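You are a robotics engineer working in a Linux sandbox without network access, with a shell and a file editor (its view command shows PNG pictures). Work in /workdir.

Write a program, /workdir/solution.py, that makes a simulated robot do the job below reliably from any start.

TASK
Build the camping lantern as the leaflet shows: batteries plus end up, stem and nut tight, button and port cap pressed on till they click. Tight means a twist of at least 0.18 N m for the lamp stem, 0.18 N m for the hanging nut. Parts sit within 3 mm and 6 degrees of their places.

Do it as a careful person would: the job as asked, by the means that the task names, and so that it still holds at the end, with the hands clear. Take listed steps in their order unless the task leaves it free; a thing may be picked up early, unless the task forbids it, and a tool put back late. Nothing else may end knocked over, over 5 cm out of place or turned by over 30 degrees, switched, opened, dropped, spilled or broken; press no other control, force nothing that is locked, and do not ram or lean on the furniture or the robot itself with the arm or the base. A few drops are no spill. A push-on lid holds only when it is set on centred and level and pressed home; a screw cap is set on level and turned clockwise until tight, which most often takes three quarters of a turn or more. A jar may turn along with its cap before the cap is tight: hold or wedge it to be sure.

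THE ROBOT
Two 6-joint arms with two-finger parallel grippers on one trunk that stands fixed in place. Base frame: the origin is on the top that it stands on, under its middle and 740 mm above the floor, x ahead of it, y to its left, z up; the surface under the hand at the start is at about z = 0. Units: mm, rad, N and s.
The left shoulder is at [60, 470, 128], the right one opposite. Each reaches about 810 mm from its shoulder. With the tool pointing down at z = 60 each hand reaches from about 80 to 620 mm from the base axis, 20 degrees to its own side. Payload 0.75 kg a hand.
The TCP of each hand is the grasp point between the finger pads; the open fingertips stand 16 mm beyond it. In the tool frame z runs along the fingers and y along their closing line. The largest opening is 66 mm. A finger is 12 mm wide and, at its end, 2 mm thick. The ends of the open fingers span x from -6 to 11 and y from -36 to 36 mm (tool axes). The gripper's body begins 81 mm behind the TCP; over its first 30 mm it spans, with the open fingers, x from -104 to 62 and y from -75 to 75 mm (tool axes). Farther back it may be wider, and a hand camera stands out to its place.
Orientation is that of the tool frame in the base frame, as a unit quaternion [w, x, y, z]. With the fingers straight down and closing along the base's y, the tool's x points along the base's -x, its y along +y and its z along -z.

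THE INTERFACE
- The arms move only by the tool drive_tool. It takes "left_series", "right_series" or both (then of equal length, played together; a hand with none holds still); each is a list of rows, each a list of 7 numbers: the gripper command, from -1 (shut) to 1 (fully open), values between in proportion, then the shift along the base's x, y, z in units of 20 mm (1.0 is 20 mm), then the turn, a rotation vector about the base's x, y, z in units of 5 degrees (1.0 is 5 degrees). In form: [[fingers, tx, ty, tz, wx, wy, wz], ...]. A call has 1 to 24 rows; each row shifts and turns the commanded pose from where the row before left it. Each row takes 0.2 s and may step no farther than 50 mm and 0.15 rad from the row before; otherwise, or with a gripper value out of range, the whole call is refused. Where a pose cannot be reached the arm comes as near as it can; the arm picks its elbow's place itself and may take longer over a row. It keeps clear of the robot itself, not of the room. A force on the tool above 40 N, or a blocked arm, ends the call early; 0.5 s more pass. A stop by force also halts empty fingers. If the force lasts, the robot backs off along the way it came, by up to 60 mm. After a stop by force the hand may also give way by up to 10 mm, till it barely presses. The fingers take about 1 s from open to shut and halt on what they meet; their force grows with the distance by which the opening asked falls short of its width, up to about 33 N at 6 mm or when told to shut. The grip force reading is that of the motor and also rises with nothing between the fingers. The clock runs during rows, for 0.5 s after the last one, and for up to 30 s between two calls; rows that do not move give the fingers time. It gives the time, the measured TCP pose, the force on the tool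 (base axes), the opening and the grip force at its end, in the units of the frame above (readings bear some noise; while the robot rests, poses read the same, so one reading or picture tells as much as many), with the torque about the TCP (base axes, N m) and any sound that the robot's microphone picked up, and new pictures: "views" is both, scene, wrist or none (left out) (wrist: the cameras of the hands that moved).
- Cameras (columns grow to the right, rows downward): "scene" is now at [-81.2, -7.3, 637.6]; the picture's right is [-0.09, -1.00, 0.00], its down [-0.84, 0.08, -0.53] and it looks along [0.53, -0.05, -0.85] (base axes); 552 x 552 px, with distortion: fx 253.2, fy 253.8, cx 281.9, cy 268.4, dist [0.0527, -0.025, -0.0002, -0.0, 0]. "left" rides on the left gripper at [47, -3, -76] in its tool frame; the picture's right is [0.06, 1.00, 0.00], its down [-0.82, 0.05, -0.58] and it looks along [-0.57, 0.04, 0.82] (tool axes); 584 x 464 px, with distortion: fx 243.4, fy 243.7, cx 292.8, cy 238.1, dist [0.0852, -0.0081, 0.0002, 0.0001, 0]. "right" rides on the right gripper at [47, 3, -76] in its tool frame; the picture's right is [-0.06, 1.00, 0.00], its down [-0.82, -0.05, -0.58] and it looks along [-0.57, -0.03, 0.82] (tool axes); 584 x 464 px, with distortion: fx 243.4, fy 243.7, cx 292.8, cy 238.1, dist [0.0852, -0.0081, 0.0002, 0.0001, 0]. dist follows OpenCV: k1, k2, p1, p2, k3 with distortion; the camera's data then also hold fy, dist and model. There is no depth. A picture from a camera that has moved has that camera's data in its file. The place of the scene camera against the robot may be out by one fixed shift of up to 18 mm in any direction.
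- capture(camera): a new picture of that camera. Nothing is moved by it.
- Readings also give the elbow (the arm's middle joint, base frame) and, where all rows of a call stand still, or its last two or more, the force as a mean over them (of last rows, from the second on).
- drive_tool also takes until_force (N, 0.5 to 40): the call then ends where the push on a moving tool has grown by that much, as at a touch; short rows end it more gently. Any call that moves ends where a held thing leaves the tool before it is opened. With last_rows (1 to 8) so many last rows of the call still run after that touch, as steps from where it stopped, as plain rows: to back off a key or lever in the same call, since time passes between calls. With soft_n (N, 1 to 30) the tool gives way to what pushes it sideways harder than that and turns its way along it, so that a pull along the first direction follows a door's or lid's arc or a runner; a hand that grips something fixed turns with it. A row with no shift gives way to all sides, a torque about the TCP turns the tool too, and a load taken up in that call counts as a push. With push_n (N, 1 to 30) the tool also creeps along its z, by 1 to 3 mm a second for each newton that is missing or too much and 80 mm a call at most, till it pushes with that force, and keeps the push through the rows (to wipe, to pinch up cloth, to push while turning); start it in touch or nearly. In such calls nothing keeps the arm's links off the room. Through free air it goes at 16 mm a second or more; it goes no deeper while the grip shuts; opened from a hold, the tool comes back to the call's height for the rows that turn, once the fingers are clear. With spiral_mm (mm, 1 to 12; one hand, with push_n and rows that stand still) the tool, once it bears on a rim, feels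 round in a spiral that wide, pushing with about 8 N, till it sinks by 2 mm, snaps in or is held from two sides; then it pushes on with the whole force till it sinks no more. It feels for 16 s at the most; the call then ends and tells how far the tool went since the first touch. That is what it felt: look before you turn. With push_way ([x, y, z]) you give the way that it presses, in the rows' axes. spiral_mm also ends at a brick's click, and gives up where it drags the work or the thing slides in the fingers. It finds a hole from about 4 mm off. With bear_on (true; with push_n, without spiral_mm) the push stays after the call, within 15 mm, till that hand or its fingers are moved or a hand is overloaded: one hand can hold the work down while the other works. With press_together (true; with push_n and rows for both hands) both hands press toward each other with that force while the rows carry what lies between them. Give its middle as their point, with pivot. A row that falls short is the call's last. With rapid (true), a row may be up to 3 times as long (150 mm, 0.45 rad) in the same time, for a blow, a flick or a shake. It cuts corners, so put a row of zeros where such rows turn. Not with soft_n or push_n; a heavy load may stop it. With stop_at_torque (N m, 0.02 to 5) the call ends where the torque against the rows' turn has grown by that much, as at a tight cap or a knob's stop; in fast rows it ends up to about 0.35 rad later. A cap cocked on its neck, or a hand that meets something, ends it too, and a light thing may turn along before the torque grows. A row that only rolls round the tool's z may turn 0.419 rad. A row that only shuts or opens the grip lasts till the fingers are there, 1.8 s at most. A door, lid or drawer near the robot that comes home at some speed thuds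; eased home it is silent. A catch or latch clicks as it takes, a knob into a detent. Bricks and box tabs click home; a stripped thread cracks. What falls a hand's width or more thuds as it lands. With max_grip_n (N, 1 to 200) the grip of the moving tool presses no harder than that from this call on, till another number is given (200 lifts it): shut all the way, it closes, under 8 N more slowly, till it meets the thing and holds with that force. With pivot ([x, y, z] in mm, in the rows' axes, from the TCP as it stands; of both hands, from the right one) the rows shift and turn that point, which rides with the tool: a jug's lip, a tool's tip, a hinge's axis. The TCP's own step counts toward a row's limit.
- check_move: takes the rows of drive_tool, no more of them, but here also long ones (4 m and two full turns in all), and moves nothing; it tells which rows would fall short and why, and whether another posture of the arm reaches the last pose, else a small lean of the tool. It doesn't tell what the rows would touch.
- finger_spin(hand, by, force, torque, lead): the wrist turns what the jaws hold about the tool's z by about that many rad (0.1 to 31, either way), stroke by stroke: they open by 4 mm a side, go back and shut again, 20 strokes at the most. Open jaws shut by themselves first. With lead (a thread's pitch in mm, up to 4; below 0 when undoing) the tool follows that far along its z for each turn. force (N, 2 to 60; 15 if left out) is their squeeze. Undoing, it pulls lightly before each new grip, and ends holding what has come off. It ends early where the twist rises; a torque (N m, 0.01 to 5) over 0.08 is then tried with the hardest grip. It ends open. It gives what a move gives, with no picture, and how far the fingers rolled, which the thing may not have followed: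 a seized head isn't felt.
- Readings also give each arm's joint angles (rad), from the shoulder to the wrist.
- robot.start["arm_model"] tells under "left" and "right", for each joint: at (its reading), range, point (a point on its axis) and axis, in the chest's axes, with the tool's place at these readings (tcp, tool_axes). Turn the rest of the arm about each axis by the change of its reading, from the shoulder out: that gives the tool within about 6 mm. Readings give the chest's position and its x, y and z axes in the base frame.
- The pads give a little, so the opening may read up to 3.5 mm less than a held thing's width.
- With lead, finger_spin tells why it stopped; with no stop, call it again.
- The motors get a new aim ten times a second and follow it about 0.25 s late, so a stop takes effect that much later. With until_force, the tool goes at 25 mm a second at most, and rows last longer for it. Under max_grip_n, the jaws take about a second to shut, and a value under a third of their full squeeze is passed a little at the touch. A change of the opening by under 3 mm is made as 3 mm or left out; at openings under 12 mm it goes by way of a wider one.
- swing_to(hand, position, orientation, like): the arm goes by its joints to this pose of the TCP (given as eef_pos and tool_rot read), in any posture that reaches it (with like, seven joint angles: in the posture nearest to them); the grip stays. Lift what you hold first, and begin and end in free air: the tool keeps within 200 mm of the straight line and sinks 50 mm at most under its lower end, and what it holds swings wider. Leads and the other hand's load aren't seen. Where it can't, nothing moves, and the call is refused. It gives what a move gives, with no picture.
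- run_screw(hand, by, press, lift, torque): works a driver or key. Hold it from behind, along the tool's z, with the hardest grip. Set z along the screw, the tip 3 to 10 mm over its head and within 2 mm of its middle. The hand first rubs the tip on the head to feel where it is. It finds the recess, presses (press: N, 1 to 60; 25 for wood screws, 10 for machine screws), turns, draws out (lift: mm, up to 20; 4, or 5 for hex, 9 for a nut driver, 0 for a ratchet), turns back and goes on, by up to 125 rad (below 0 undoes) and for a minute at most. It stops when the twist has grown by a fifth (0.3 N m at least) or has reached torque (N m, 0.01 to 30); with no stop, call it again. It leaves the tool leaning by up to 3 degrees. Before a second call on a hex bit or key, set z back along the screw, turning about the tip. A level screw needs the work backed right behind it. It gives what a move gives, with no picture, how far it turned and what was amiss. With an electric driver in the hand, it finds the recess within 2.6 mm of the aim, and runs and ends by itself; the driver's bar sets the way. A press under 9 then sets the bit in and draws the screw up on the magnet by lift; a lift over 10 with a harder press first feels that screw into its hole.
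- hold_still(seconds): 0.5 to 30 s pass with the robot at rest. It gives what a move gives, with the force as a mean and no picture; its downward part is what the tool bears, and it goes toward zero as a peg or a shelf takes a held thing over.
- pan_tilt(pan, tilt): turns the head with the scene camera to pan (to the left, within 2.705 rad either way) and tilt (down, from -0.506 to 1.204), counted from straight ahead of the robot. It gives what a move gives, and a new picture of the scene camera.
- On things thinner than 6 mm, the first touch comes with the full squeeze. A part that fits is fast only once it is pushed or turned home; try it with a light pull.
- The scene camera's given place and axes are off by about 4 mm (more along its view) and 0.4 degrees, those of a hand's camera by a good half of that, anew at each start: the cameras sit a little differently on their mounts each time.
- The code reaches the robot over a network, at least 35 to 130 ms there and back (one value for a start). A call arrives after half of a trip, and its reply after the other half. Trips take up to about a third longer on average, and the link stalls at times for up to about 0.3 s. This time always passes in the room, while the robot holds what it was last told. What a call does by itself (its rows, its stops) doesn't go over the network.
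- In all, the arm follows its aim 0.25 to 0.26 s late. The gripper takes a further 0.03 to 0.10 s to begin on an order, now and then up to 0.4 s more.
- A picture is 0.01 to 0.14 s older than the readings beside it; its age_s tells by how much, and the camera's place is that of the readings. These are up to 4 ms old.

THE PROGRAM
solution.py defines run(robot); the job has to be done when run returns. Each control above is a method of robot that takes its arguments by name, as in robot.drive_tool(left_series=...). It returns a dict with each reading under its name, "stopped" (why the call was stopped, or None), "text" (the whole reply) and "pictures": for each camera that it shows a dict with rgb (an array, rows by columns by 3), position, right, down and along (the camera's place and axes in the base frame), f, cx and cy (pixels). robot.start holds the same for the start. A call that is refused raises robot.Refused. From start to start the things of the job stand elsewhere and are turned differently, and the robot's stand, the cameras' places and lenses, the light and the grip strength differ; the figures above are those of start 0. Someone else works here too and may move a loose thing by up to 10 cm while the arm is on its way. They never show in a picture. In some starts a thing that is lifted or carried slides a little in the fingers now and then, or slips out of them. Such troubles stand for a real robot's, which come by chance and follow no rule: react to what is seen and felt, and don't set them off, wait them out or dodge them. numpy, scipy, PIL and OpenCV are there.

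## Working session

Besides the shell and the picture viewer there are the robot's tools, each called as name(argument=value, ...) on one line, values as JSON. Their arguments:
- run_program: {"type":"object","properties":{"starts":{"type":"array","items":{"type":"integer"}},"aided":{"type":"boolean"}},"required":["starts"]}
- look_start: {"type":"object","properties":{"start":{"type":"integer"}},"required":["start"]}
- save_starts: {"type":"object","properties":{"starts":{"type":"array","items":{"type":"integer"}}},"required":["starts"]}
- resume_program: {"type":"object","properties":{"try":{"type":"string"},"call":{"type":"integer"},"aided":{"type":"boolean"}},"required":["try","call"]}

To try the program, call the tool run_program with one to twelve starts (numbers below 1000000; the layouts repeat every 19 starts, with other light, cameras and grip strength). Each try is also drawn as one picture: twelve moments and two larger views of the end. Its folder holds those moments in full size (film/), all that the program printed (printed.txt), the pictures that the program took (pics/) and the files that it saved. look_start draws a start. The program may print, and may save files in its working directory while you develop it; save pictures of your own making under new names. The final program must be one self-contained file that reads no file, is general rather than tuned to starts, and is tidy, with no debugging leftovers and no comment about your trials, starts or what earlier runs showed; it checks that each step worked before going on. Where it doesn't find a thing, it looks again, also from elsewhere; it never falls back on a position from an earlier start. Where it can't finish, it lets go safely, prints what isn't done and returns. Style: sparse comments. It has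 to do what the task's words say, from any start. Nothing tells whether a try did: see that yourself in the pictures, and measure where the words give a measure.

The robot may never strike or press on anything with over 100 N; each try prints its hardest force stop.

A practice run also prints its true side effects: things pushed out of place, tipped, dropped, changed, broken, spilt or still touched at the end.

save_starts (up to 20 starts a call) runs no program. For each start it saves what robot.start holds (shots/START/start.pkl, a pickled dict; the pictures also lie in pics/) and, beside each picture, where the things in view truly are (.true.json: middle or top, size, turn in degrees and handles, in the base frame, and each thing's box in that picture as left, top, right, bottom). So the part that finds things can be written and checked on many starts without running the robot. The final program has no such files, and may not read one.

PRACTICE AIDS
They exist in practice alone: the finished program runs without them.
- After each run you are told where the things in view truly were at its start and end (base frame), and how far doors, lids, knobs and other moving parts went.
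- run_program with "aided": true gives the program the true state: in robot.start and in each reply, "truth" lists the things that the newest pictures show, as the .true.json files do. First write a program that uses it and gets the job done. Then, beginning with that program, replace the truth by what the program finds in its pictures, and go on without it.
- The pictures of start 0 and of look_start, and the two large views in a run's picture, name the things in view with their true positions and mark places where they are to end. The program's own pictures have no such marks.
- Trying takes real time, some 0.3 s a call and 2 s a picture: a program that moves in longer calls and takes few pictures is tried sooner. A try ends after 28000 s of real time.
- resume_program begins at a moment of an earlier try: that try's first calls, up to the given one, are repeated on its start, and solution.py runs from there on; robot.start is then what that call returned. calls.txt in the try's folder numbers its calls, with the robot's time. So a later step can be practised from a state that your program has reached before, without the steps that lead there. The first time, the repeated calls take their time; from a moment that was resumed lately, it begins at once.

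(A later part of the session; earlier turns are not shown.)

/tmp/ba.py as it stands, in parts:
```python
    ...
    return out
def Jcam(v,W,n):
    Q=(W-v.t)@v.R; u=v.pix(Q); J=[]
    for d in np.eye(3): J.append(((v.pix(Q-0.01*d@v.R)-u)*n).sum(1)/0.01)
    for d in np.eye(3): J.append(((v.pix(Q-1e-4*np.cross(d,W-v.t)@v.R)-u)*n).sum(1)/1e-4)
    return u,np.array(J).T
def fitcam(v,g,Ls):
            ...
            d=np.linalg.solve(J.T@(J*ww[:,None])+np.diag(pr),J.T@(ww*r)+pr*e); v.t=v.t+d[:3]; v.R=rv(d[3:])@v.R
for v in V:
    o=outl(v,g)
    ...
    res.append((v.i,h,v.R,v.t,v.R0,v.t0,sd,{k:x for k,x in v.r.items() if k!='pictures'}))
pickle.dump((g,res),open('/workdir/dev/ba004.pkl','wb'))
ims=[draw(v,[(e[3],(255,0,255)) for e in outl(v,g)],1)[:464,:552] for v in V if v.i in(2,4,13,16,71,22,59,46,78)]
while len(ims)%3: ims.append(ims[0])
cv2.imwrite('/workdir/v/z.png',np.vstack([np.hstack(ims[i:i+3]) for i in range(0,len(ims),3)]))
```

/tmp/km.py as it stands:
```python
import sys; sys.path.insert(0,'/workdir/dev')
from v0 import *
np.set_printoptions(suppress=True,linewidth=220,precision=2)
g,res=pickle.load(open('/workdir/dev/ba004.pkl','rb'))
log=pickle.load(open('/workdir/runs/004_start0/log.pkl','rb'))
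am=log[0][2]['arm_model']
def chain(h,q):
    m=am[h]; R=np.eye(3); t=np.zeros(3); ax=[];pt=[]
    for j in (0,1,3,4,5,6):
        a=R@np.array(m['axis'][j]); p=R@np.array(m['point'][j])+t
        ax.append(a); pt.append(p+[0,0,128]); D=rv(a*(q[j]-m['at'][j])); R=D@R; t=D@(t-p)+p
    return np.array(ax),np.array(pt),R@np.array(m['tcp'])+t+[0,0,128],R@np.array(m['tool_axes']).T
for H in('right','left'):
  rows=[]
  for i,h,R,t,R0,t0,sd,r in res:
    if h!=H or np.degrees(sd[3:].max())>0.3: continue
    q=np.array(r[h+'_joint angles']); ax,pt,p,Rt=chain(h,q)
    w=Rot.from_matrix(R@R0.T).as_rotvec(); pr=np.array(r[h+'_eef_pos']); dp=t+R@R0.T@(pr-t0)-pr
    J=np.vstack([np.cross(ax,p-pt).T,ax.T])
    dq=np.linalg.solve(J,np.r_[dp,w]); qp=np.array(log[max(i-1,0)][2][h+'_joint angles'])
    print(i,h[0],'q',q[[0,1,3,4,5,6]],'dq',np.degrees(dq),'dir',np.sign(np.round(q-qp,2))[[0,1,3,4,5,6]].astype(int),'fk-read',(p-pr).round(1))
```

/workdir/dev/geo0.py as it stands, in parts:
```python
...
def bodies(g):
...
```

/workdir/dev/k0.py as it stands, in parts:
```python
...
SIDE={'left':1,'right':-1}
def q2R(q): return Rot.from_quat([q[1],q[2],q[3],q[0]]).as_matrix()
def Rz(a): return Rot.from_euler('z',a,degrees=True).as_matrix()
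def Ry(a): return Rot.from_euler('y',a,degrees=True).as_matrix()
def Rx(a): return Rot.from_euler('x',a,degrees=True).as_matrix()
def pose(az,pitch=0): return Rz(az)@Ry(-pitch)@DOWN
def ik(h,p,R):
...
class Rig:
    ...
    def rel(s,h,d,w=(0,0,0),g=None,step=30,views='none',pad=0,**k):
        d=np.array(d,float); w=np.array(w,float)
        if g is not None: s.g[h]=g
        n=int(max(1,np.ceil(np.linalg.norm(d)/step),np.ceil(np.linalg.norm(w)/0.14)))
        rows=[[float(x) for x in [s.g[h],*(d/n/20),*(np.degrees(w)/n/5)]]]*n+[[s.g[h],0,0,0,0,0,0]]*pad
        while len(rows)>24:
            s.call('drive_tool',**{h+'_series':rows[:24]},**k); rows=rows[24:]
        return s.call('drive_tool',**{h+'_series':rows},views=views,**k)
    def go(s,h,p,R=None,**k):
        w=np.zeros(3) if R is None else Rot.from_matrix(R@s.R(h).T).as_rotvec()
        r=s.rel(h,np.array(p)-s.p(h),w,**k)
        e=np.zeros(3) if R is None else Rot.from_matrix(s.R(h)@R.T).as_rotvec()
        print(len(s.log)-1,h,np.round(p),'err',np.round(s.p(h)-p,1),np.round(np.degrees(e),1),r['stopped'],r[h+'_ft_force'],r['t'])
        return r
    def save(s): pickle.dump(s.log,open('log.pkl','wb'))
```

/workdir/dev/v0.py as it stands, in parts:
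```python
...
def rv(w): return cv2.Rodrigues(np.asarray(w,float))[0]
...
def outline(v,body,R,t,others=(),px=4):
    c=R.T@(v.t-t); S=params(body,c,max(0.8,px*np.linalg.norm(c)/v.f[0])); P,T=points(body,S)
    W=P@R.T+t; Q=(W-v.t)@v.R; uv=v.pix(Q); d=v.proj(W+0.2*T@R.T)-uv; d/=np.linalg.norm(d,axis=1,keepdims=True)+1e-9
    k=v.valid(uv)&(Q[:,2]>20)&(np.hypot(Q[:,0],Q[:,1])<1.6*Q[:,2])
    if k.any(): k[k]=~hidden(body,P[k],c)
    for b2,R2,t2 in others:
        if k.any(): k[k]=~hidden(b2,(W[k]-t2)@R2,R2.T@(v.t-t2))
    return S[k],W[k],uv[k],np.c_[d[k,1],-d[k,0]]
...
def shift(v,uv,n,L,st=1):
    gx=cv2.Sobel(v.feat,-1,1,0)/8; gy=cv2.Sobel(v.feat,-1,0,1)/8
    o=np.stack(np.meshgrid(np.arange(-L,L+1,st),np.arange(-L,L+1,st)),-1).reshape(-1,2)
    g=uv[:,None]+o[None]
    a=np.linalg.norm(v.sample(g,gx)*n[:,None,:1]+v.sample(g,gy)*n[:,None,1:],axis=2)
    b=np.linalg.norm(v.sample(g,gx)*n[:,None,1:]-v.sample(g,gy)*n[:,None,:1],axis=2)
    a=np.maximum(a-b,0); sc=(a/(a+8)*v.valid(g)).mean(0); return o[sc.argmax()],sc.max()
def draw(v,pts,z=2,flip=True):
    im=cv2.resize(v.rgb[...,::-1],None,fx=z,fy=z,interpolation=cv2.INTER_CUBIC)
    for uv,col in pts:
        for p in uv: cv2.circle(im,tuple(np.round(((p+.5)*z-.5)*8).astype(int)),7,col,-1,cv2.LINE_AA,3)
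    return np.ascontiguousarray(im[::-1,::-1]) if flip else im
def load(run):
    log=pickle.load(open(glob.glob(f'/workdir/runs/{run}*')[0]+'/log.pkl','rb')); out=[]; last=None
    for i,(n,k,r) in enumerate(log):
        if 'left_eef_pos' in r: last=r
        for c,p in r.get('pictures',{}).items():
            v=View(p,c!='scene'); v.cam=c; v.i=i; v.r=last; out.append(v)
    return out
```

```bash
cd /workdir; cat > /tmp/fr.py <<'E'
exec(open('/tmp/km.py').read().split("for H in")[0])
cmd={h:[np.array(log[0][2][h+'_eef_pos']),q2R(log[0][2][h+'_tool_rot'])] for h in('left','right')}
I=[0,1,3,4,5,6]
for i,(n,k,r) in enumerate(log):
    for h in cmd:
        if h+'_series' in k:
            for row in k[h+'_series']:
                qb=ik(h,*cmd[h])
                cmd[h][0]=cmd[h][0]+20*np.array(row[1:4]); cmd[h][1]=rv(np.radians(row[4:])*5)@cmd[h][1]
            qc=ik(h,*cmd[h]); q=np.array(r[h+'_joint angles']); qm=ik(h,r[h+'_eef_pos'],q2R(r[h+'_tool_rot']))
            ax,pt,p,Rt=chain(h,q)
            tf=(np.cross(ax,p-pt)@r[h+'_ft_force'])/1000+ax@r[h+'_torque']
            if h=='right' and i<62: print(i,'q',q[I],'qm-qc',np.degrees(qm-qc)[I],'v',np.degrees(qc-qb)[I].round(1),'tau',tf)
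E
python3 /tmp/fr.py
```

```text
2 q [0.9  0.51 1.11 0.   1.51 0.9 ] qm-qc [ 0.11 -0.84  0.7   0.07  0.06 -0.  ] v [-0.1  3.  -0.3 -0.  -2.9 -0. ] tau [ 0.17 -1.56  0.17  0.01  1.18  0.01]
3 q [0.9  0.55 1.08 0.01 1.52 0.04] qm-qc [-0.39 -0.74  1.16  0.89 -0.18 -0.09] v [ 0.1  0.2 -0.3 -0.   0.1 -7. ] tau [-0.22  0.35  2.38 -0.02  2.07  0.01]
4 q [ 0.92  0.55  1.07  0.01  1.53 -0.83] qm-qc [-0.43  0.7  -1.01  0.99  1.69 -0.28] v [ 0.1 -0.2  0.2  0.  -0.2 -7.1] tau [0.12 0.43 0.75 0.01 0.32 0.03]
5 q [ 0.92  0.54  1.12  0.01  1.52 -1.52] qm-qc [-0.43  2.63 -2.67  0.76  3.2  -0.14] v [ 0.  -0.5  0.7  0.1 -0.4 -8. ] tau [-0.17 -0.47 -5.34 -0.12 -4.36  0.04]
6 q [0.9  0.54 1.06 0.   1.61 1.58] qm-qc [ 0.35 -0.61  1.05 -0.6  -0.21 -0.26] v [-0.2 -0.  -0.   0.3  0.   7.6] tau [ 0.24  1.94  4.19 -0.01  2.58 -0.04]
7 q [ 0.9   0.51  1.16 -0.01  1.49  2.3 ] qm-qc [ 0.17  1.66 -0.84 -0.86  1.26  0.17] v [ 0.1 -0.6  1.2 -0.2 -1.2  6.9] tau [-0.16 -1.11 -5.68 -0.15 -4.07 -0.03]
8 q [ 1.18  0.26  1.58 -0.39  1.17  1.3 ] qm-qc [ 0.05  0.41  0.82 -0.14 -0.45  0.43] v [ 1.2 -1.5  2.5 -1.7 -2.3 -5.1] tau [ 0.83 -0.29 -4.3  -0.29 -2.75  0.07]
9 q [0.92 0.04 1.88 0.01 0.8  0.03] qm-qc [-0.4   0.54 -0.1   1.05  0.68 -1.29] v [ -2.7  -0.9   1.3   5.4  -1.2 -12.7] tau [ 0.31  0.18 -3.88  0.01 -2.24 -0.06]
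10 q [ 0.64  0.22  1.65  0.46  1.13 -1.27] qm-qc [-0.43 -0.17  0.22  0.45  1.68 -0.13] v [-1.6  2.4 -3.2  1.4  4.1 -8.3] tau [ 1.14  0.74  3.77 -0.5   2.13 -0.05]
11 q [ 0.62  0.58  1.08  0.43  1.59 -1.84] qm-qc [-0.32  0.41 -0.4   0.14  1.86  0.65] v [ 0.1  3.9 -6.5 -0.7  5.  -4.8] tau [ 1.5   1.33  4.6  -0.42  3.25  0.03]
12 q [ 1.19  0.65  0.96 -0.41  1.69  1.84] qm-qc [ 0.24 -0.75  1.81 -0.84 -0.75 -0.42] v [ 0.2  3.3 -5.8  0.9  5.5  6.4] tau [-1.48  1.86  4.87  0.36  3.53 -0.04]
13 q [ 1.36  0.24  2.01 -1.    0.87  1.87] qm-qc [0.17 0.46 0.33 0.06 0.19 0.08] v [ 1.  -2.3  7.1 -7.5 -5.5  2.7] tau [ 1.3   0.9  -3.11 -0.56 -1.94  0.08]
14 q [ 1.38  0.24  2.05 -1.06  0.86  1.93] qm-qc [ 0.17  0.46  0.48 -0.43 -0.03  0.05] v [ 1.3 -0.1  2.1 -2.9 -0.5  3.7] tau [ 1.4   1.34 -2.77 -0.5  -1.88  0.06]
15 q [ 1.    0.37  1.51 -0.    1.26  0.84] qm-qc [ 0.27 -1.07  1.89 -0.38 -1.08  0.58] v [-3.2  3.7 -6.9  6.4  7.9 -5.5] tau [-0.67  0.84  3.86 -0.33  2.29  0.01]
16 q [ 1.    0.4   1.47  0.01  1.28 -0.04] qm-qc [-0.34 -0.79  1.36  0.78 -0.52 -0.12] v [ 0.1  0.2 -0.3 -0.1  0.1 -7.2] tau [-0.09  1.46  4.84 -0.14  2.74 -0.04]
17 q [ 1.    0.39  1.12  0.01  1.67 -0.05] qm-qc [-0.31  0.85  1.04  0.77 -0.3  -0.21] v [ 0.   0.3 -5.1  0.   4.8  0. ] tau [0.13 2.31 2.06 0.07 0.3  0.02]
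18 q [ 0.62 -0.13  1.72 -0.02  1.55  0.62] qm-qc [ 0.12  0.58 -0.82  0.25  0.71 -0.21] v [-3.7 -2.7  2.7 -0.2 -0.1  3.8] tau [-0.14 -0.27 -3.88 -0.14 -2.34 -0.  ]
19 q [ 0.6  -0.01  2.14 -0.01  0.98  0.61] qm-qc [ 0.17 -1.63  0.43 -0.04  0.47  0.1 ] v [-0.2  2.8  2.7  0.2 -5.5 -0.2] tau [ 0.28 -1.38 -1.45  0.06  0.04 -0.01]
20 q [ 0.6  -0.14  1.82 -0.    1.47  0.61] qm-qc [ 0.03  0.11  1.08  0.09 -0.33 -0.06] v [ 0.  -0.7 -4.9  0.   5.6 -0. ] tau [-0.1   2.09  1.83 -0.18 -0.39 -0.03]
21 q [ 1.19 -0.33  2.09 -0.72  1.39  1.67] qm-qc [ 0.51 -0.34 -0.18  0.05  0.13 -0.27] v [ 5.8  0.6  1.8 -7.   2.8 10.7] tau [ 0.73 -0.3  -2.33 -0.58 -1.53  0.02]
22 q [ 1.19  0.01  2.45 -0.95  0.93  2.24] qm-qc [ 1.05 -1.62  0.56  0.01  1.09  0.2 ] v [-0.1  4.7  1.5 -3.4 -3.7  6. ] tau [ 0.06 -1.39 -1.63 -0.52  0.42  0.05]
23 q [ 1.19 -0.31  2.14 -0.72  1.37  1.7 ] qm-qc [ 0.88 -0.05  1.11 -0.53  0.27  0.3 ] v [ 0.  -1.7 -4.2  1.   4.4 -4. ] tau [ 0.24  1.78  1.58  0.71 -0.75  0.02]
24 q [ 0.01 -0.19  1.81  0.02  1.53  0.03] qm-qc [-0.49 -0.83  0.68  0.46  0.08 -0.41] v [-6.5  5.5 -5.8  2.   5.8 -9.3] tau [ 0.04  0.75  3.24 -0.12  1.36 -0.01]
25 q [0.02 0.01 2.2  0.01 0.93 0.02] qm-qc [-0.63 -1.25 -0.08  1.16  1.02 -0.88] v [ 0.1  3.4  2.6 -0.2 -6.1  0. ] tau [-0.13 -1.46 -1.67 -0.01 -0.07  0.03]
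26 q [ 0.02 -0.17  1.85  0.01  1.49  0.01] qm-qc [-0.63  0.17  0.74  0.95  0.15 -0.74] v [ 0.  -0.7 -4.6  0.   5.3 -0. ] tau [ 0.11  2.02  1.78  0.12 -0.44 -0.02]
27 q [ 0.04 -0.71  2.31 -0.04  0.92  0.06] qm-qc [-1.06 -0.15 -0.61  1.66  0.99 -1.78] v [ 0.6 -6.1  5.5 -1.2 -6.5  1.3] tau [-0.25 -0.63 -2.92 -0.12 -1.3   0.05]
28 q [ 0.03 -0.31  2.8  -0.3   0.04  0.32] qm-qc [ -1.71  -2.11  -0.    68.73  -0.46 -70.33] v [ -0.    7.4   2.4 -67.4  -7.8  67.6] tau [ 0.36 -1.49 -2.27  0.06 -0.74  0.06]
29 q [ 0.04 -0.71  2.37 -0.03  0.89  0.06] qm-qc [-0.82 -0.28  0.65  1.53  0.34 -1.61] v [ 0.  -0.7 -4.7  0.3  5.4 -0.4] tau [ 0.35  1.93  2.46  0.18  0.18 -0.02]
30 q [ 0.42  0.28  1.24  0.    1.61 -0.09] qm-qc [-0.39 -0.78  1.5   0.71 -0.58  0.13] v [  1.4   8.3 -12.1   0.8   8.1  -2.4] tau [-0.05  1.19  4.2  -0.12  2.61  0.03]
31 q [ 0.43  0.3   1.38  0.    1.46 -0.1 ] qm-qc [-0.51 -0.59  0.05  1.02  0.39 -0.28] v [ 0.2  0.7  4.4 -0.1 -4.8 -0. ] tau [-0.28 -1.84 -1.58 -0.1  -0.06 -0.01]
32 q [ 0.43  0.29  1.25  0.    1.61 -0.1 ] qm-qc [-0.45 -0.19  1.08  0.93 -0.1  -0.06] v [ 0.   0.  -4.7 -0.   4.7 -0.1] tau [0.3  1.94 3.6  0.18 1.65 0.03]
33 q [ 0.34 -0.41  2.21  0.23  0.59 -0.33] qm-qc [-0.68  0.44 -0.69  2.    1.6  -2.26] v [-1.2 -5.8  7.9  4.8 -9.3 -4.8] tau [ 0.36 -0.12 -3.03  0.2  -1.41 -0.06]
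34 q [ 0.34 -0.21  2.51  1.3   0.14 -1.44] qm-qc [-0.66 -1.15 -0.37 -8.09  1.96  6.69] v [ -0.    4.1   2.6  43.1  -3.5 -43.4] tau [-0.19 -0.35 -0.7  -0.01  0.04 -0.05]
35 q [ 0.33 -0.42  2.27  0.27  0.53 -0.37] qm-qc [-0.95  0.3   0.66  3.26  0.85 -3.59] v [ 0.  -1.6 -3.6 -2.4  5.   2.7] tau [-0.21  2.34  2.3  -0.11  0.35  0.07]
36 q [-0.1   0.02  1.78  0.83  1.36 -1.67] qm-qc [-0.36  0.19  0.03  0.31  1.52  0.73] v [-1.3  4.6 -5.8 -0.5  6.8 -4.8] tau [ 1.95  0.03  2.8  -0.42  1.72  0.04]
37 q [-0.09  0.2   2.    0.92  1.08 -2.02] qm-qc [-0.59 -0.03 -0.65 -0.48  2.03  0.7 ] v [ 0.1  2.9  1.9  1.8 -3.1 -4.3] tau [-0.36 -1.5  -1.74  0.52  0.04 -0.04]
38 q [-0.09  0.05  1.8   0.81  1.33 -1.7 ] qm-qc [-0.5   1.28  0.34  0.23  1.44  0.01] v [ 0.  -1.3 -3.3 -1.   3.1  3.5] tau [-0.06  2.57  1.56 -0.63 -0.76  0.03]
39 q [ 0.07  0.6   0.7  -0.02  1.85  0.03] qm-qc [-0.54 -0.79  1.66  1.11 -0.75 -0.15] v [  0.2   7.1 -12.3  -2.7   8.6   5.7] tau [-0.86  2.35  4.93 -0.23  4.01 -0.02]
40 q [ 0.07  0.56  1.12 -0.01  1.48  0.06] qm-qc [-0.17  1.    0.48  0.59  0.26 -0.62] v [-0.1  0.1  4.5  0.3 -4.7  0.3] tau [ 0.22 -0.79 -5.6  -0.05 -4.35 -0.04]
41 q [ 0.07  0.58  0.73 -0.01  1.83  0.06] qm-qc [-0.27 -1.01  2.24  0.64 -0.99 -0.14] v [ 0.   1.9 -8.3 -0.   6.3 -0.1] tau [ 0.26  2.33  4.94  0.09  3.88 -0.01]
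42 q [ 0.09 -0.13  1.97 -0.12  0.55  0.17] qm-qc [-0.83  0.72 -0.29  3.1   0.63 -2.94] v [  0.5  -4.7   8.8  -3.6 -11.4   3.7] tau [ 0.04 -0.01 -3.76 -0.04 -2.    0.03]
43 q [ 0.1   0.1   2.27 -2.    0.08  2.07] qm-qc [-0.7  -0.81  0.02  0.02 -1.42 -0.18] v [  0.1   3.7   1.8 -54.4  -0.   54.6] tau [-0.59 -1.12 -1.21  0.03  0.19  0.06]
44 q [ 0.11 -0.15  2.04 -0.18  0.48  0.23] qm-qc [-0.38  0.4   1.28  1.05 -0.64 -1.14] v [ 0.  -1.9 -4.   2.9  5.7 -3.2] tau [ 0.02  3.23  2.76  0.03  0.65 -0.06]
45 q [ 0.33 -0.56  2.08  0.01  1.59 -0.01] qm-qc [-1.12  0.06 -0.47  0.59  0.13 -0.9 ] v [ 2.8 -1.7  0.6  0.8  6.1  0.7] tau [-0.08 -0.3  -3.52 -0.2  -2.13 -0.04]
46 q [ 0.35 -0.37  2.59  0.01  0.92 -0.01] qm-qc [-1.01 -2.19  0.16  0.89  1.25 -1.5 ] v [ 0.1  4.1  3.  -0.1 -6.8  0.2] tau [-0.07 -0.92 -1.81 -0.07 -0.12 -0.02]
47 q [ 0.35 -0.56  2.16  0.01  1.55  0.  ] qm-qc [-0.96 -0.31  0.87  0.9  -0.21 -0.8 ] v [ 0.  -0.4 -5.1  0.   5.4 -0.1] tau [ 0.14  0.8   1.51  0.2  -0.26 -0.03]
48 q [ 0.36 -1.06  2.4  -0.01  1.27  0.  ] qm-qc [-2.87 -0.39 -0.63  2.33  0.82 -3.24] v [ 0.9 -7.3  3.7 -0.9 -4.   1. ] tau [ 0.25 -0.63 -2.57  0.23 -0.67 -0.03]
49 q [ 0.35 -1.02  2.94 -0.    0.69  0.01] qm-qc [-3.36 -8.94 -4.08  5.08 12.01 -6.98] v [ -0.    6.3   4.2  -1.1 -10.4   1.3] tau [-0.14 -0.41 -0.97 -0.11  0.55 -0.  ]
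50 q [ 0.36 -1.08  2.46 -0.01  1.24  0.01] qm-qc [-2.71 -0.24 -4.24  2.3   4.02 -2.98] v [ 0.   0.5 -5.   0.1  4.4 -0.2] tau [-0.07  0.54  3.16 -0.01  1.17  0.02]
51 q [ 0.95 -0.22  1.85 -0.    1.51  0.26] qm-qc [-0.55 -1.65 -2.9   0.39  4.03 -0.33] v [ 1.4  6.9 -6.8  1.9  3.8 -1.8] tau [-0.1   0.54  3.26 -0.21  1.45 -0.03]
52 q [ 0.96 -0.02  2.23 -0.    0.93  0.26] qm-qc [-0.46 -4.87 -0.93  0.38  4.92 -0.67] v [ 0.1  3.8  2.1  0.  -5.9  0.1] tau [ 0.12 -1.51 -1.5  -0.11  0.07 -0.07]
53 q [ 0.97 -0.19  1.87 -0.    1.49  0.26] qm-qc [-0.3  -0.54 -2.9   0.29  3.97 -0.41] v [ 0.  -1.1 -4.3  0.   5.3 -0. ] tau [-0.06  1.4   1.19 -0.09 -0.46 -0.02]
54 q [ 1.22 -0.69  2.3  -0.34  1.    0.63] qm-qc [-0.56 -0.9  -4.46  2.23  4.55 -3.11] v [ 4.5 -5.3  5.1 -7.3 -4.4  8. ] tau [ 0.33 -0.53 -2.98 -0.24 -1.35 -0.01]
55 q [ 1.23 -0.33  2.78 -1.16  0.33  1.59] qm-qc [ -0.18  -9.14  -1.14  27.73   1.36 -28.74] v [  0.    7.8   1.8 -28.7  -1.7  30.2] tau [ 0.23 -1.15 -2.17 -0.22 -0.15  0.03]
56 q [ 1.22 -0.7   2.36 -0.36  0.97  0.64] qm-qc [-0.54 -1.61 -2.98  2.04  3.96 -3.37] v [ 0.  -1.6 -4.9  2.3  5.9 -3.5] tau [ 0.13  1.64  2.32  0.34  0.13 -0.01]
57 q [ 0.71  0.27  1.25  0.01  1.62 -0.33] qm-qc [-0.5  -0.53 -3.36  1.01  4.14 -0.08] v [ -1.2   8.8 -12.6  -0.5   8.8  -3.9] tau [-0.09  1.62  4.34 -0.11  2.47  0.05]
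58 q [ 0.71  0.35  1.6   0.01  1.2  -0.34] qm-qc [-0.7  -2.41 -2.19  1.46  4.67 -0.82] v [ 0.   2.2  2.5 -0.2 -4.7  0. ] tau [-0.35 -1.99 -1.58 -0.01  0.01  0.06]
59 q [ 0.71  0.29  1.28  0.01  1.59 -0.34] qm-qc [-0.63  1.03 -3.5   1.3   4.3  -0.38] v [ 0.  -0.5 -4.4  0.   4.9 -0.1] tau [ 0.24  2.68  1.57  0.19 -0.44  0.03]
60 q [ 0.85 -0.01  1.64 -0.26  1.25  0.71] qm-qc [-0.28  0.29 -3.99  0.76  4.12 -1.92] v [ 1.7 -1.6  2.  -3.5 -1.3 10.1] tau [ 0.48 -0.09 -3.92 -0.21 -2.48  0.01]
61 q [ 0.84  0.1   2.02 -0.32  0.74  0.87] qm-qc [ 0.08 -3.63 -1.23  1.65  4.06 -2.4 ] v [-0.2  2.7  2.2 -1.4 -4.8  2.1] tau [ 0.02 -1.81 -1.87 -0.13 -0.24  0.04]
```

```bash
cd /workdir; cat >> dev/k0.py <<'E'
def fk(h,q):
    s=SIDE[h]; M=np.diag([1.,-s,1]); d=np.degrees(q)
    A=Rz(d[0]); E=A@Ry(d[1]+d[3]-90)
    w=A@Ry(d[1])@[60,0,300]+E@[300,0,0]
    R=M@E@Rx(d[4])@Ry(d[5])@Rx(d[6])@np.array([[0,0,1.],[0,1,0],[-1,0,0]])@M
    return M@w+[60,470*s,128]+200*R[:,2],R
E
cat > solution.py <<'E'
import sys; sys.path.insert(0,'/workdir/dev')
from k0 import *
def run(robot):
    g=Rig(robot); h='right'
    try:
        g.go('left',[300,400,260],pose(0))
        g.go(h,[300,-75,150],pose(55),views='wrist')
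        g.go(h,[295,-75,140],pose(55),views='wrist')
        q=ik(h,g.p(h),g.R(h)); print(fk(h,q),g.p(h),g.R(h))
        for j in (0,1,3,4,5,6):
            for sg in [1]*5+[-1]*10+[1]*8:
                p0,R0=fk(h,q); q[j]+=np.radians(0.25 if j<4 else 0.3)*sg; p1,R1=fk(h,q)
                g.rel(h,p1-p0,Rot.from_matrix(R1@R0.T).as_rotvec(),views='wrist',pad=1)
    finally:
        g.save()
E
```

```text
(no output)
```

run_program(starts=[2])

```text
start 2: the program ran to its end; ended at 142 s after 141 calls; force stops 0; side effects: none; picture: runs/005_start2/film.png
truly, at the start (base frame, mm): lantern base middle [276.0, -69.0, 50.0], turned -94.0 degrees; large battery middle [162.0, 103.0, 25.0], turned 166.0 degrees; guard rod middle [298.0, 291.0, 88.0], turned -94.0 degrees; large battery middle [349.0, 379.0, 25.0], turned -118.0 degrees; guard rod middle [340.0, 288.0, 88.0], turned -94.0 degrees; large battery middle [58.0, 258.0, 25.0], turned 100.0 degrees; guard rod middle [383.0, 285.0, 88.0], turned -94.0 degrees; large battery middle [160.0, 36.0, 25.0], turned -27.0 degrees; guard rod middle [426.0, 283.0, 88.0], turned -94.0 degrees; battery cover middle [360.0, 136.0, 23.0], turned -94.0 degrees; diffuser tube middle [181.0, 322.0, 37.0], turned -18.0 degrees; globe seal middle [109.0, -204.0, 4.0], turned 130.0 degrees; lantern globe middle [380.0, -292.0, 50.0], turned -81.0 degrees; reflector disc middle [223.0, -376.0, 12.0], turned -85.0 degrees; lantern hood middle [379.0, -485.0, 20.0], turned 121.0 degrees; lamp stem middle [482.0, 279.0, 76.0], turned -94.0 degrees
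truly, at the end (base frame, mm): lantern base middle [276.0, -69.0, 50.0], turned -94.0 degrees; large battery middle [162.0, 103.0, 25.0], turned 166.0 degrees; guard rod middle [298.0, 291.0, 88.0], turned -94.0 degrees; large battery middle [349.0, 379.0, 25.0], turned -118.0 degrees; guard rod middle [340.0, 288.0, 88.0], turned -94.0 degrees; large battery middle [58.0, 258.0, 25.0], turned 100.0 degrees; guard rod middle [383.0, 285.0, 88.0], turned -94.0 degrees; large battery middle [160.0, 36.0, 25.0], turned -27.0 degrees; guard rod middle [426.0, 283.0, 88.0], turned -94.0 degrees; battery cover middle [360.0, 136.0, 23.0], turned -94.0 degrees; diffuser tube middle [181.0, 322.0, 37.0], turned -18.0 degrees; globe seal middle [109.0, -204.0, 4.0], turned 130.0 degrees; lantern globe middle [380.0, -292.0, 50.0], turned -81.0 degrees; reflector disc middle [223.0, -376.0, 12.0], turned -85.0 degrees; lantern hood middle [379.0, -485.0, 20.0], turned 121.0 degrees; lamp stem middle [482.0, 279.0, 76.0], turned -94.0 degrees
1 left [300 400 260] err [ 2.6 -0.6  3.8] [-0.6  0.   0.1] None [8.7, -2.9, 4.7] 2.6
2 right [300 -75 150] err [ 0.4 -1.4  3.6] [ 0.3  0.7 -0.3] None [0.5, 0.9, 4.8] 4.7
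3 right [295 -75 140] err [-0.2  0.2 -0.3] [0.2 0.2 0.4] None [1.9, 2.9, 3.0] 5.4
(array([294.79973164, -74.80044969, 139.70171519]), array([[-5.67312185e-01, -8.23494805e-01, -3.63197943e-03],
       [-8.23502809e-01,  5.67306182e-01,  2.61142323e-03],
       [-9.00490767e-05,  4.47243748e-03, -9.99989995e-01]])) [294.8 -74.8 139.7] [[-5.67312185e-01 -8.23494805e-01 -3.63197943e-03]
 [-8.23502809e-01  5.67306182e-01  2.61142323e-03]
 [-9.00490767e-05  4.47243748e-03 -9.99989995e-01]]
```

```bash
cd /workdir; cat > /tmp/bl.py <<'E'
import sys; sys.path.insert(0,'/workdir/dev')
from v0 import *; from geo0 import *; from k0 import fk
np.set_printoptions(suppress=True,linewidth=200,precision=2)
g=pickle.load(open('/workdir/dev/ba004.pkl','rb'))[0]; B=bodies(g)
V=[v for v in load('005') if v.i>=3]
O=[('base',Rz(-94),np.array([276,-69,0])+Rz(-94)@[0,20,0])]+[(n,np.eye(3),np.array([x,y,0.])) for n,x,y in[('cover',360,136),('battery',349,379),('battery',162,103)]]
src=open('/tmp/ba.py').read(); exec(src[src.index('def Jcam'):src.index('for v in V:')])
def outl(v,g): return [(0,*outline(v,B[n],R,t,px=2.5)) for n,R,t in O]
dR=np.eye(3); dt=np.zeros(3); out=[]
for k,v in enumerate(V):
    v.R=dR@v.R; v.t=v.t+dt
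    if k==0:
        o=outl(v,g); uv,n=[np.vstack([e[j] for e in o]) for j in(3,4)]
        s,sc=shift(v,uv,n,20,2); v.R=v.R@rv([s[1]/v.f[0]*.8,-s[0]/v.f[0]*.8,0]); fitcam(v,g,[12,10,8,6,5,4])
        cv2.imwrite('/workdir/v/z.png',draw(v,[(e[3],(255,0,255)) for e in outl(v,g)],2))
    fitcam(v,g,[4,3,2,2]); dR=v.R@v.R0.T; dt=v.t-v.t0
    r=v.r; p=np.array(r['right_eef_pos']); R=q2R(r['right_tool_rot'])
    out.append((ik('right',p,R),np.array(r['right_joint angles']),ik('right',v.t+dR@(p-v.t0),dR@R),r['right_ft_force'],r['right_torque']))
for n,j in enumerate((0,1,3,4,5,6)):
    S=out[n*23:n*23+24]; print('joint',j)
    print(' cmd ',np.r_[0,np.cumsum([1]*5+[-1]*10+[1]*8)]*(0.25 if j<4 else .3))
    for nm,k in(('read',0),('jnt ',1),('true',2)): print(' '+nm,np.degrees([s[k][j]-S[0][k][j] for s in S]))
    print(' others range read',np.degrees(np.ptp([s[0] for s in S],axis=0)),'true',np.degrees(np.ptp([s[2] for s in S],axis=0)))
    print(' F',np.array([S[5][3],S[15][3]]).ravel(),'T',np.array([S[5][4],S[15][4]]).ravel())
E
python3 /tmp/bl.py
```

```text
joint 0
 cmd  [ 0.    0.25  0.5   0.75  1.    1.25  1.    0.75  0.5   0.25  0.   -0.25 -0.5  -0.75 -1.   -1.25 -1.   -0.75 -0.5  -0.25  0.    0.25  0.5   0.75]
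 read [ 0.    0.11  0.43  0.78  1.04  1.28  1.25  1.22  0.91  0.82  0.49  0.23  0.02 -0.3  -0.6  -0.8  -0.8  -0.7  -0.38 -0.13  0.13  0.34  0.65  0.88]
 jnt  [ 0.    0.23  0.52  0.8   1.15  1.32  1.32  1.32  1.03  0.92  0.52  0.34  0.11 -0.17 -0.46 -0.69 -0.69 -0.57 -0.29 -0.06  0.23  0.4   0.74  1.03]
 true [ 0.    0.17  0.46  0.78  1.09  1.29  1.26  1.24  0.9   0.85  0.5   0.26  0.01 -0.23 -0.56 -0.76 -0.75 -0.66 -0.34 -0.12  0.18  0.4   0.68  0.89]
 others range read [2.07 0.19 0.   0.82 0.34 0.64 0.69] true [2.05 0.24 0.   0.91 0.33 0.67 0.69]
 F [ 0.8  1.1  3.7 -0.7 -0.7  1.9] T [-0.03  0.14 -0.04 -0.11  0.1   0.02]
joint 1
 cmd  [ 0.    0.25  0.5   0.75  1.    1.25  1.    0.75  0.5   0.25  0.   -0.25 -0.5  -0.75 -1.   -1.25 -1.   -0.75 -0.5  -0.25  0.    0.25  0.5   0.75]
 read [ 0.    0.09  0.41  0.41  0.62  0.64  0.64  0.64  0.64  0.64  0.64  0.71  0.7   0.25  0.25 -0.21 -0.21 -0.23 -0.17 -0.18 -0.21 -0.07  0.08  0.27]
 jnt  [ 0.    0.17  0.46  0.46  0.69  0.74  0.74  0.74  0.74  0.74  0.74  0.74  0.74  0.29  0.29 -0.11 -0.11 -0.11 -0.11 -0.11 -0.11  0.    0.17  0.4 ]
 true [ 0.    0.08  0.45  0.46  0.54  0.59  0.59  0.58  0.58  0.58  0.58  0.68  0.68  0.22  0.21 -0.18 -0.21 -0.25 -0.17 -0.15 -0.24 -0.05  0.1   0.3 ]
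 others range read [0.1  0.94 0.   0.32 0.23 0.45 0.4 ] true [0.07 0.93 0.   0.38 0.24 0.55 0.4 ]
 F [ 0.  -1.1  3.9  7.3 12.4  0.8] T [-0.4   0.08  0.01 -0.33  0.16  0.04]
joint 3
 cmd  [ 0.    0.25  0.5   0.75  1.    1.25  1.    0.75  0.5   0.25  0.   -0.25 -0.5  -0.75 -1.   -1.25 -1.   -0.75 -0.5  -0.25  0.    0.25  0.5   0.75]
 read [ 0.    0.01  0.4   0.4   0.46  0.81  0.81  0.81  0.39  0.06 -0.07 -0.38 -0.41 -0.61 -0.62 -1.19 -1.19 -0.6  -0.61 -0.45 -0.3  -0.23  0.36  0.36]
 jnt  [ 0.    0.    0.29  0.29  0.52  0.69  0.69  0.69  0.29  0.11  0.   -0.4  -0.4  -0.57 -0.57 -1.2  -1.2  -0.69 -0.69 -0.4  -0.29 -0.29  0.4   0.4 ]
 true [ 0.    0.04  0.4   0.47  0.51  0.84  0.85  0.84  0.39  0.01 -0.09 -0.38 -0.38 -0.6  -0.58 -1.12 -1.13 -0.52 -0.57 -0.43 -0.25 -0.2   0.42  0.42]
 others range read [0.08 0.43 0.   2.   0.26 0.62 0.49] true [0.1  0.43 0.   1.97 0.27 0.71 0.49]
 F [1.6 2.7 2.6 0.3 2.2 2. ] T [-0.12  0.02  0.03 -0.36  0.08 -0.01]
joint 4
 cmd  [ 0.   0.3  0.6  0.9  1.2  1.5  1.2  0.9  0.6  0.3  0.  -0.3 -0.6 -0.9 -1.2 -1.5 -1.2 -0.9 -0.6 -0.3  0.   0.3  0.6  0.9]
 read [ 0.    0.1   0.12  0.67  0.77  1.19  1.19  0.99  0.47  0.47 -0.27 -0.27 -0.17 -0.79 -1.17 -1.27 -1.27 -1.01 -1.01 -0.59 -0.43  0.09  0.25  0.51]
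 jnt  [ 0.    0.06  0.06  0.69  0.86  1.26  1.26  1.09  0.46  0.46 -0.11 -0.11 -0.11 -0.8  -1.09 -1.2  -1.2  -1.03 -1.03 -0.63 -0.29  0.06  0.29  0.46]
 true [ 0.    0.09  0.11  0.71  0.8   1.25  1.24  1.06  0.5   0.51 -0.21 -0.22 -0.15 -0.74 -1.13 -1.28 -1.3  -1.03 -1.02 -0.59 -0.42  0.11  0.23  0.5 ]
 others range read [0.1  0.14 0.   0.42 2.46 0.46 0.28] true [0.1  0.2  0.   0.38 2.55 0.48 0.27]
 F [-0.4  0.9  1.8  2.2  4.1  3. ] T [-0.2  -0.05  0.05 -0.24  0.29 -0.01]
joint 5
 cmd  [ 0.   0.3  0.6  0.9  1.2  1.5  1.2  0.9  0.6  0.3  0.  -0.3 -0.6 -0.9 -1.2 -1.5 -1.2 -0.9 -0.6 -0.3  0.   0.3  0.6  0.9]
 read [ 0.    0.47  0.61  0.94  1.17  1.28  1.45  1.4   0.79  0.92  0.42  0.12 -0.17 -0.46 -0.45 -0.8  -1.   -0.43 -0.43 -0.42 -0.15  0.44  0.44  1.04]
 jnt  [ 0.    0.52  0.52  1.03  1.2   1.32  1.43  1.43  0.92  0.92  0.52  0.23 -0.17 -0.46 -0.46 -0.74 -0.86 -0.46 -0.46 -0.46 -0.06  0.4   0.4   1.03]
 true [ 0.    0.47  0.61  0.96  1.18  1.32  1.48  1.42  0.85  1.01  0.45  0.12 -0.16 -0.51 -0.49 -0.83 -1.02 -0.42 -0.43 -0.42 -0.14  0.47  0.48  1.09]
 others range read [0.07 0.24 0.   0.3  0.36 2.45 0.1 ] true [0.08 0.27 0.   0.36 0.4  2.51 0.14]
 F [-0.8 -3.   0.1 -1.2 -2.8  1.7] T [ 0.24 -0.29 -0.01 -0.29  0.11  0.02]
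joint 6
 cmd  [ 0.   0.3  0.6  0.9  1.2  1.5  1.2  0.9  0.6  0.3  0.  -0.3 -0.6 -0.9 -1.2 -1.5 -1.2 -0.9 -0.6 -0.3  0.   0.3  0.6  0.9]
 read [ 0.    0.    0.35  0.7   1.05  1.05  1.05  1.05  0.7   0.6   0.5  -0.16 -0.16 -0.57 -1.2  -1.2  -1.2  -1.2  -0.85 -0.44 -0.44 -0.09  0.53  1.  ]
 jnt  [ 0.    0.    0.29  0.69  0.97  0.97  0.97  0.97  0.8   0.57  0.46 -0.23 -0.23 -0.52 -1.2  -1.2  -1.2  -1.2  -0.8  -0.52 -0.52 -0.11  0.4   0.86]
 true [ 0.    0.01  0.38  0.73  1.04  1.04  1.03  1.04  0.67  0.57  0.55 -0.14 -0.15 -0.52 -1.15 -1.16 -1.15 -1.15 -0.82 -0.42 -0.42 -0.05  0.54  1.01]
 others range read [0.07 0.1  0.   0.16 0.14 0.2  2.25] true [0.09 0.18 0.   0.26 0.18 0.25 2.2 ]
 F [-1.4 -2.5 -1.2 -1.4 -2.4 -0.7] T [ 0.14  0.01 -0.01  0.15  0.03 -0.04]
```

```bash
cd /workdir; cat > /tmp/b2.py <<'E'
import sys; sys.path.insert(0,'/workdir/dev')
from v0 import *
np.set_printoptions(suppress=True,linewidth=200,precision=2)
log=pickle.load(open('/workdir/runs/005_start2/log.pkl','rb')); h='right'
A=Rz(np.degrees(np.arctan2(-75+470,295-60)))
p=np.array(log[3][2][h+'_eef_pos']); R=q2R(log[3][2][h+'_tool_rot']); pl=p
for i in range(4,76):
    n,k,r=log[i]; row=k[h+'_series'][0]; d=20*np.array(row[1:4]); p=p+d; R=rv(np.radians(row[4:])*5)@R
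    pm=np.array(r[h+'_eef_pos']); Rm=q2R(r[h+'_tool_rot'])
    print(i,'step',(d@A).round(1),'moved',((pm-pl)@A).round(1),'err',((pm-p)@A).round(1),(np.degrees(Rot.from_matrix(Rm@R.T).as_rotvec())@A).round(1),'F',(r[h+'_ft_force']@A).round(0)); pl=pm
E
python3 /tmp/b2.py
```

```text
4 step [-0.  2.  0.] moved [ 0.1  1.  -0.6] err [ 0.1 -1.  -0.6] [ 0.  -0.2 -0.4] F [2. 0. 4.]
5 step [-0.  2.  0.] moved [-0.2  2.2  0. ] err [-0.  -0.8 -0.6] [-0.1 -0.1 -0.4] F [1. 0. 3.]
6 step [-0.  2.  0.] moved [-0.3  2.5 -0.5] err [-0.3 -0.3 -1.1] [-0.2 -0.  -0.5] F [ 3. -0.  4.]
7 step [-0.  2.  0.] moved [ 0.   1.7 -0.1] err [-0.3 -0.6 -1.2] [-0.3  0.  -0.4] F [-3. -0.  1.]
8 step [-0.  2.  0.] moved [-0.2  1.9  0. ] err [-0.4 -0.7 -1.2] [-0.3  0.  -0.5] F [ 1. -0.  4.]
9 step [ 0. -2.  0.] moved [-0.3 -0.2 -0.8] err [-0.7  1.2 -2. ] [-0.2  0.3 -0.2] F [1. 1. 3.]
10 step [ 0. -2.  0.] moved [ 0.  -0.2  0. ] err [-0.7  2.9 -2. ] [-0.2  0.3  0.1] F [-4.  1.  1.]
11 step [ 0. -2.  0.] moved [-0.2 -2.3 -1.1] err [-1.   2.6 -3.1] [-0.2  0.1  0. ] F [6. 1. 4.]
12 step [ 0. -2.  0.] moved [-0.4 -0.7 -0.6] err [-1.4  3.9 -3.7] [-0.2  0.1  0.3] F [6. 1. 4.]
13 step [ 0. -2.  0.] moved [ 0.  -3.  -0.2] err [-1.4  2.9 -3.9] [-0.3  0.2  0.1] F [3. 0. 2.]
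14 step [-0. -2.  0.] moved [ 0.2 -1.9  0.2] err [-1.2  3.  -3.7] [-0.2  0.3 -0. ] F [-3. -0. -0.]
15 step [-0. -2.  0.] moved [-0.3 -1.9  0. ] err [-1.4  3.1 -3.7] [-0.3  0.2  0.2] F [1. 1. 2.]
16 step [-0. -2.  0.] moved [-0.  -2.3 -0.1] err [-1.4  2.8 -3.8] [-0.2  0.3  0.1] F [3. 0. 4.]
17 step [-0. -2.  0.] moved [ 0.2 -2.5 -0.2] err [-1.2  2.4 -4. ] [-0.2  0.3  0.1] F [-1.  0.  1.]
18 step [-0. -2.  0.] moved [-0.  -1.7  0.3] err [-1.2  2.6 -3.7] [-0.3  0.2  0.1] F [-1.  0.  2.]
19 step [0. 2. 0.] moved [0. 0. 0.] err [-1.2  0.6 -3.7] [-0.3  0.2 -0.2] F [ 2. -0.  2.]
20 step [0. 2. 0.] moved [-0.   1.  -0.2] err [-1.3 -0.4 -3.9] [-0.2  0.3 -0.6] F [-2. -1.  1.]
21 step [0. 2. 0.] moved [-0.1  2.5  0.2] err [-1.4  0.1 -3.7] [-0.2  0.3 -0.5] F [ 1. -1.  1.]
22 step [0. 2. 0.] moved [0.1 2.  0. ] err [-1.3  0.2 -3.7] [-0.2  0.3 -0.5] F [ 1. -0.  2.]
23 step [0. 2. 0.] moved [ 0.   2.1 -0.1] err [-1.3  0.3 -3.8] [-0.2  0.3 -0.5] F [1. 1. 1.]
24 step [-0.  2.  0.] moved [0.1 1.7 0. ] err [-1.3 -0.1 -3.8] [-0.2  0.3 -0.5] F [ 0. -0.  2.]
25 step [-0.  2.  0.] moved [0.  2.5 0.1] err [-1.2  0.4 -3.7] [-0.2  0.3 -0.5] F [1. 1. 2.]
26 step [-0.  2.  0.] moved [-0.3  1.8 -0.1] err [-1.4  0.2 -3.8] [-0.2  0.3 -0.5] F [-0. -0.  2.]
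27 step [ 0.  0. -2.] moved [-0.5  0.3 -1.6] err [-2.   0.5 -3.4] [-0.1  0.2 -0.1] F [-5.  0. -0.]
28 step [ 0.  0. -2.] moved [ 0.  -0.2 -1.6] err [-2.   0.2 -3. ] [-0.3  0.3 -0.2] F [-13.  -1.  -3.]
29 step [ 0.  0. -2.] moved [0. 0. 0.] err [-2.1  0.2 -1. ] [-0.3  0.1 -0.2] F [-7. -1.  1.]
30 step [ 0.  0. -2.] moved [ 0.1 -0.1 -1.8] err [-2.   0.2 -0.8] [-0.2  0.  -0.2] F [-4.  1.  1.]
31 step [ 0.  0. -2.] moved [ 0.   0.  -0.4] err [-2.   0.2  0.8] [-0.2 -0.2 -0.2] F [-1. -1.  4.]
32 step [-0. -0.  2.] moved [0. 0. 0.] err [-2.   0.2 -1.2] [-0.2  0.  -0.2] F [-4. -1.  1.]
33 step [-0. -0.  2.] moved [0. 0. 0.] err [-2.   0.2 -3.2] [-0.2  0.3 -0.2] F [ 2. -0.  2.]
34 step [-0. -0.  2.] moved [0. 0. 0.] err [-2.   0.2 -5.2] [-0.2  0.5 -0.2] F [-2. -1. -2.]
35 step [-0. -0.  2.] moved [0. 0. 0.] err [-1.9  0.2 -7.2] [-0.2  0.8 -0.2] F [ 3.  1. -0.]
36 step [-0. -0.  2.] moved [0. 0. 0.] err [-1.9  0.2 -9.2] [-0.2  1.  -0.2] F [ 1.  1. -2.]
37 step [-0.1 -0.   2. ] moved [ 0.7 -0.2 -0.1] err [ -1.1  -0.  -11.3] [-0.2  1.2 -0.2] F [15.  0.  1.]
38 step [-0.1 -0.   2. ] moved [-0.4  0.   0. ] err [ -1.4   0.  -13.3] [-0.2  1.5 -0.2] F [ 4. -0. -5.]
39 step [-0.1 -0.   2. ] moved [0.1 0.2 3.4] err [ -1.3   0.2 -11.9] [-0.2  1.3 -0.2] F [14. -0.  0.]
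40 step [-0.1 -0.   2. ] moved [0. 0. 0.] err [ -1.2   0.2 -13.9] [-0.2  1.5 -0.2] F [11. -0. -2.]
41 step [-0.1 -0.   2. ] moved [-0.2 -0.   3.6] err [ -1.3   0.2 -12.3] [-0.2  1.4 -0.2] F [14.  0.  1.]
42 step [ 0.1  0.  -2. ] moved [ 0.2  0.  -0.5] err [ -1.2   0.2 -10.8] [-0.3  1.  -0.2] F [ 6. -1. -3.]
43 step [ 0.1  0.  -2. ] moved [-0.1 -0.1  0. ] err [-1.3  0.1 -8.8] [-0.3  0.8 -0.2] F [-0.  0. -2.]
44 step [ 0.1  0.  -2. ] moved [-0.6  0.   0. ] err [-2.   0.1 -6.8] [-0.2  0.8 -0.4] F [-6. -1. -4.]
45 step [ 0.1  0.  -2. ] moved [-0.1  0.1  0. ] err [-2.1  0.2 -4.8] [-0.2  0.5 -0.4] F [-2. -0. -0.]
46 step [ 0.1  0.  -2. ] moved [ 0.6  0.1 -0.5] err [-1.5  0.4 -3.3] [-0.3  0.  -0.4] F [ 4. -1.  4.]
47 step [ 0.  0. -2.] moved [-0.7  0.  -1.3] err [-2.3  0.4 -2.6] [-0.2  0.1 -0.4] F [-13.  -0.  -2.]
48 step [ 0.  0. -2.] moved [-0.1  0.1 -1.3] err [-2.4  0.5 -1.9] [-0.2  0.  -0.4] F [-8. -1.  0.]
49 step [ 0.  0. -2.] moved [-0.  -0.4 -1.3] err [-2.4  0.1 -1.2] [-0.3 -0.  -0.4] F [-4. -0.  2.]
50 step [-1.1 -0.  -1.3] moved [ 0.1  0.2 -1.9] err [-1.2  0.3 -1.8] [-0.2 -0.1 -0.5] F [-6.  1.  0.]
51 step [-1.1 -0.  -1.3] moved [-1.2  0.  -1.4] err [-1.3  0.3 -1.9] [-0.3 -0.1 -0.5] F [4. 0. 4.]
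52 step [-1.1 -0.  -1.3] moved [-0.   0.2  0. ] err [-0.2  0.6 -0.7] [-0.3 -0.4 -0.1] F [-1.  0.  2.]
53 step [-1.1 -0.  -1.3] moved [-1.5  0.  -1.8] err [-0.6  0.6 -1.2] [-0.2 -0.  -0.1] F [-6.  0. -0.]
54 step [-1.1 -0.  -1.3] moved [-1.4 -0.1 -1.3] err [-0.9  0.5 -1.2] [-0.1 -0.  -0.1] F [3. 0. 3.]
55 step [1.1 0.  1.3] moved [0. 0. 0.] err [-2.   0.5 -2.5] [-0.1  0.2 -0.1] F [-5. -0. -0.]
56 step [1.1 0.  1.3] moved [0. 0. 0.] err [-3.2  0.5 -3.8] [-0.1  0.5 -0.1] F [-10.   1.  -2.]
57 step [1.1 0.  1.3] moved [1.8 0.1 2.3] err [-2.5  0.6 -2.7] [-0.1  0.3 -0.1] F [-11.  -0.  -2.]
58 step [1.1 0.  1.3] moved [0.8 0.  0.6] err [-2.8  0.6 -3.4] [-0.1  0.6 -0.1] F [-9. -1. -1.]
59 step [1.1 0.  1.3] moved [0.5 0.1 0.5] err [-3.3  0.6 -4.2] [-0.2  0.7 -0.1] F [-7.  0. -0.]
60 step [1.1 0.  1.3] moved [ 1.6 -0.1  1.9] err [-2.9  0.5 -3.6] [-0.2  0.5 -0.1] F [-12.  -1.  -2.]
61 step [1.1 0.  1.3] moved [0.4 0.  0. ] err [-3.5  0.5 -4.8] [-0.2  0.7 -0.1] F [-3. -1.  1.]
62 step [1.1 0.  1.3] moved [ 0.9 -0.   1. ] err [-3.6  0.5 -5.1] [-0.1  0.7 -0.1] F [-10.  -1.  -2.]
63 step [1.1 0.  1.3] moved [0.2 0.  0.3] err [-4.5  0.5 -6.1] [-0.2  0.9 -0.1] F [-7.  0. -3.]
64 step [1.1 0.  1.3] moved [2.4 0.3 2.7] err [-3.1  0.8 -4.7] [-0.2  0.6 -0.1] F [2. 1. 2.]
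65 step [-1.1 -0.  -1.3] moved [0. 0. 0.] err [-2.1  0.8 -3.4] [-0.2  0.4 -0.1] F [ 1. -0.  2.]
66 step [-1.1 -0.  -1.3] moved [-1.1 -0.3 -2.5] err [-2.1  0.5 -4.6] [-0.1  0.2 -0.1] F [7. 0. 3.]
67 step [-1.1 -0.  -1.3] moved [-0.6 -0.4 -0.3] err [-1.6  0.1 -3.6] [-0.3  0.2 -0.2] F [-5. -1. -1.]
68 step [-1.1 -0.  -1.3] moved [-0.7  0.2 -0.8] err [-1.2  0.3 -3.2] [-0.3  0.1 -0.2] F [ 5. -1.  4.]
69 step [-1.1 -0.  -1.3] moved [-0.4 -0.  -0.9] err [-0.6  0.3 -2.8] [-0.2 -0.1 -0.2] F [-5. -0.  0.]
70 step [-1.1 -0.  -1.3] moved [-0.1  0.  -0.2] err [ 0.4  0.4 -1.7] [-0.2 -0.3 -0.2] F [ 4. -0.  2.]
71 step [-1.1 -0.  -1.3] moved [-2.7  0.4 -3. ] err [-1.2  0.8 -3.4] [-0.1  0.  -0.2] F [-3.  1. -1.]
72 step [-1.1 -0.  -1.3] moved [0. 0. 0.] err [-0.1  0.8 -2.2] [-0.1 -0.2 -0.2] F [-1.  0.  1.]
73 step [-0.  1.  0.] moved [-0.2  0.2  0.1] err [-0.3 -0.1 -2.1] [-0.3 -0.3 -0.2] F [-3. -1.  0.]
74 step [-0.  1.  0.] moved [-0.6  0.2 -0.2] err [-0.9 -0.9 -2.3] [-0.6 -0.  -0.1] F [-2. -0.  1.]
75 step [-0.  1.  0.] moved [-0.7  1.7 -0.8] err [-1.6 -0.2 -3.1] [-0.4  0.2 -0.2] F [1. 1. 2.]
```

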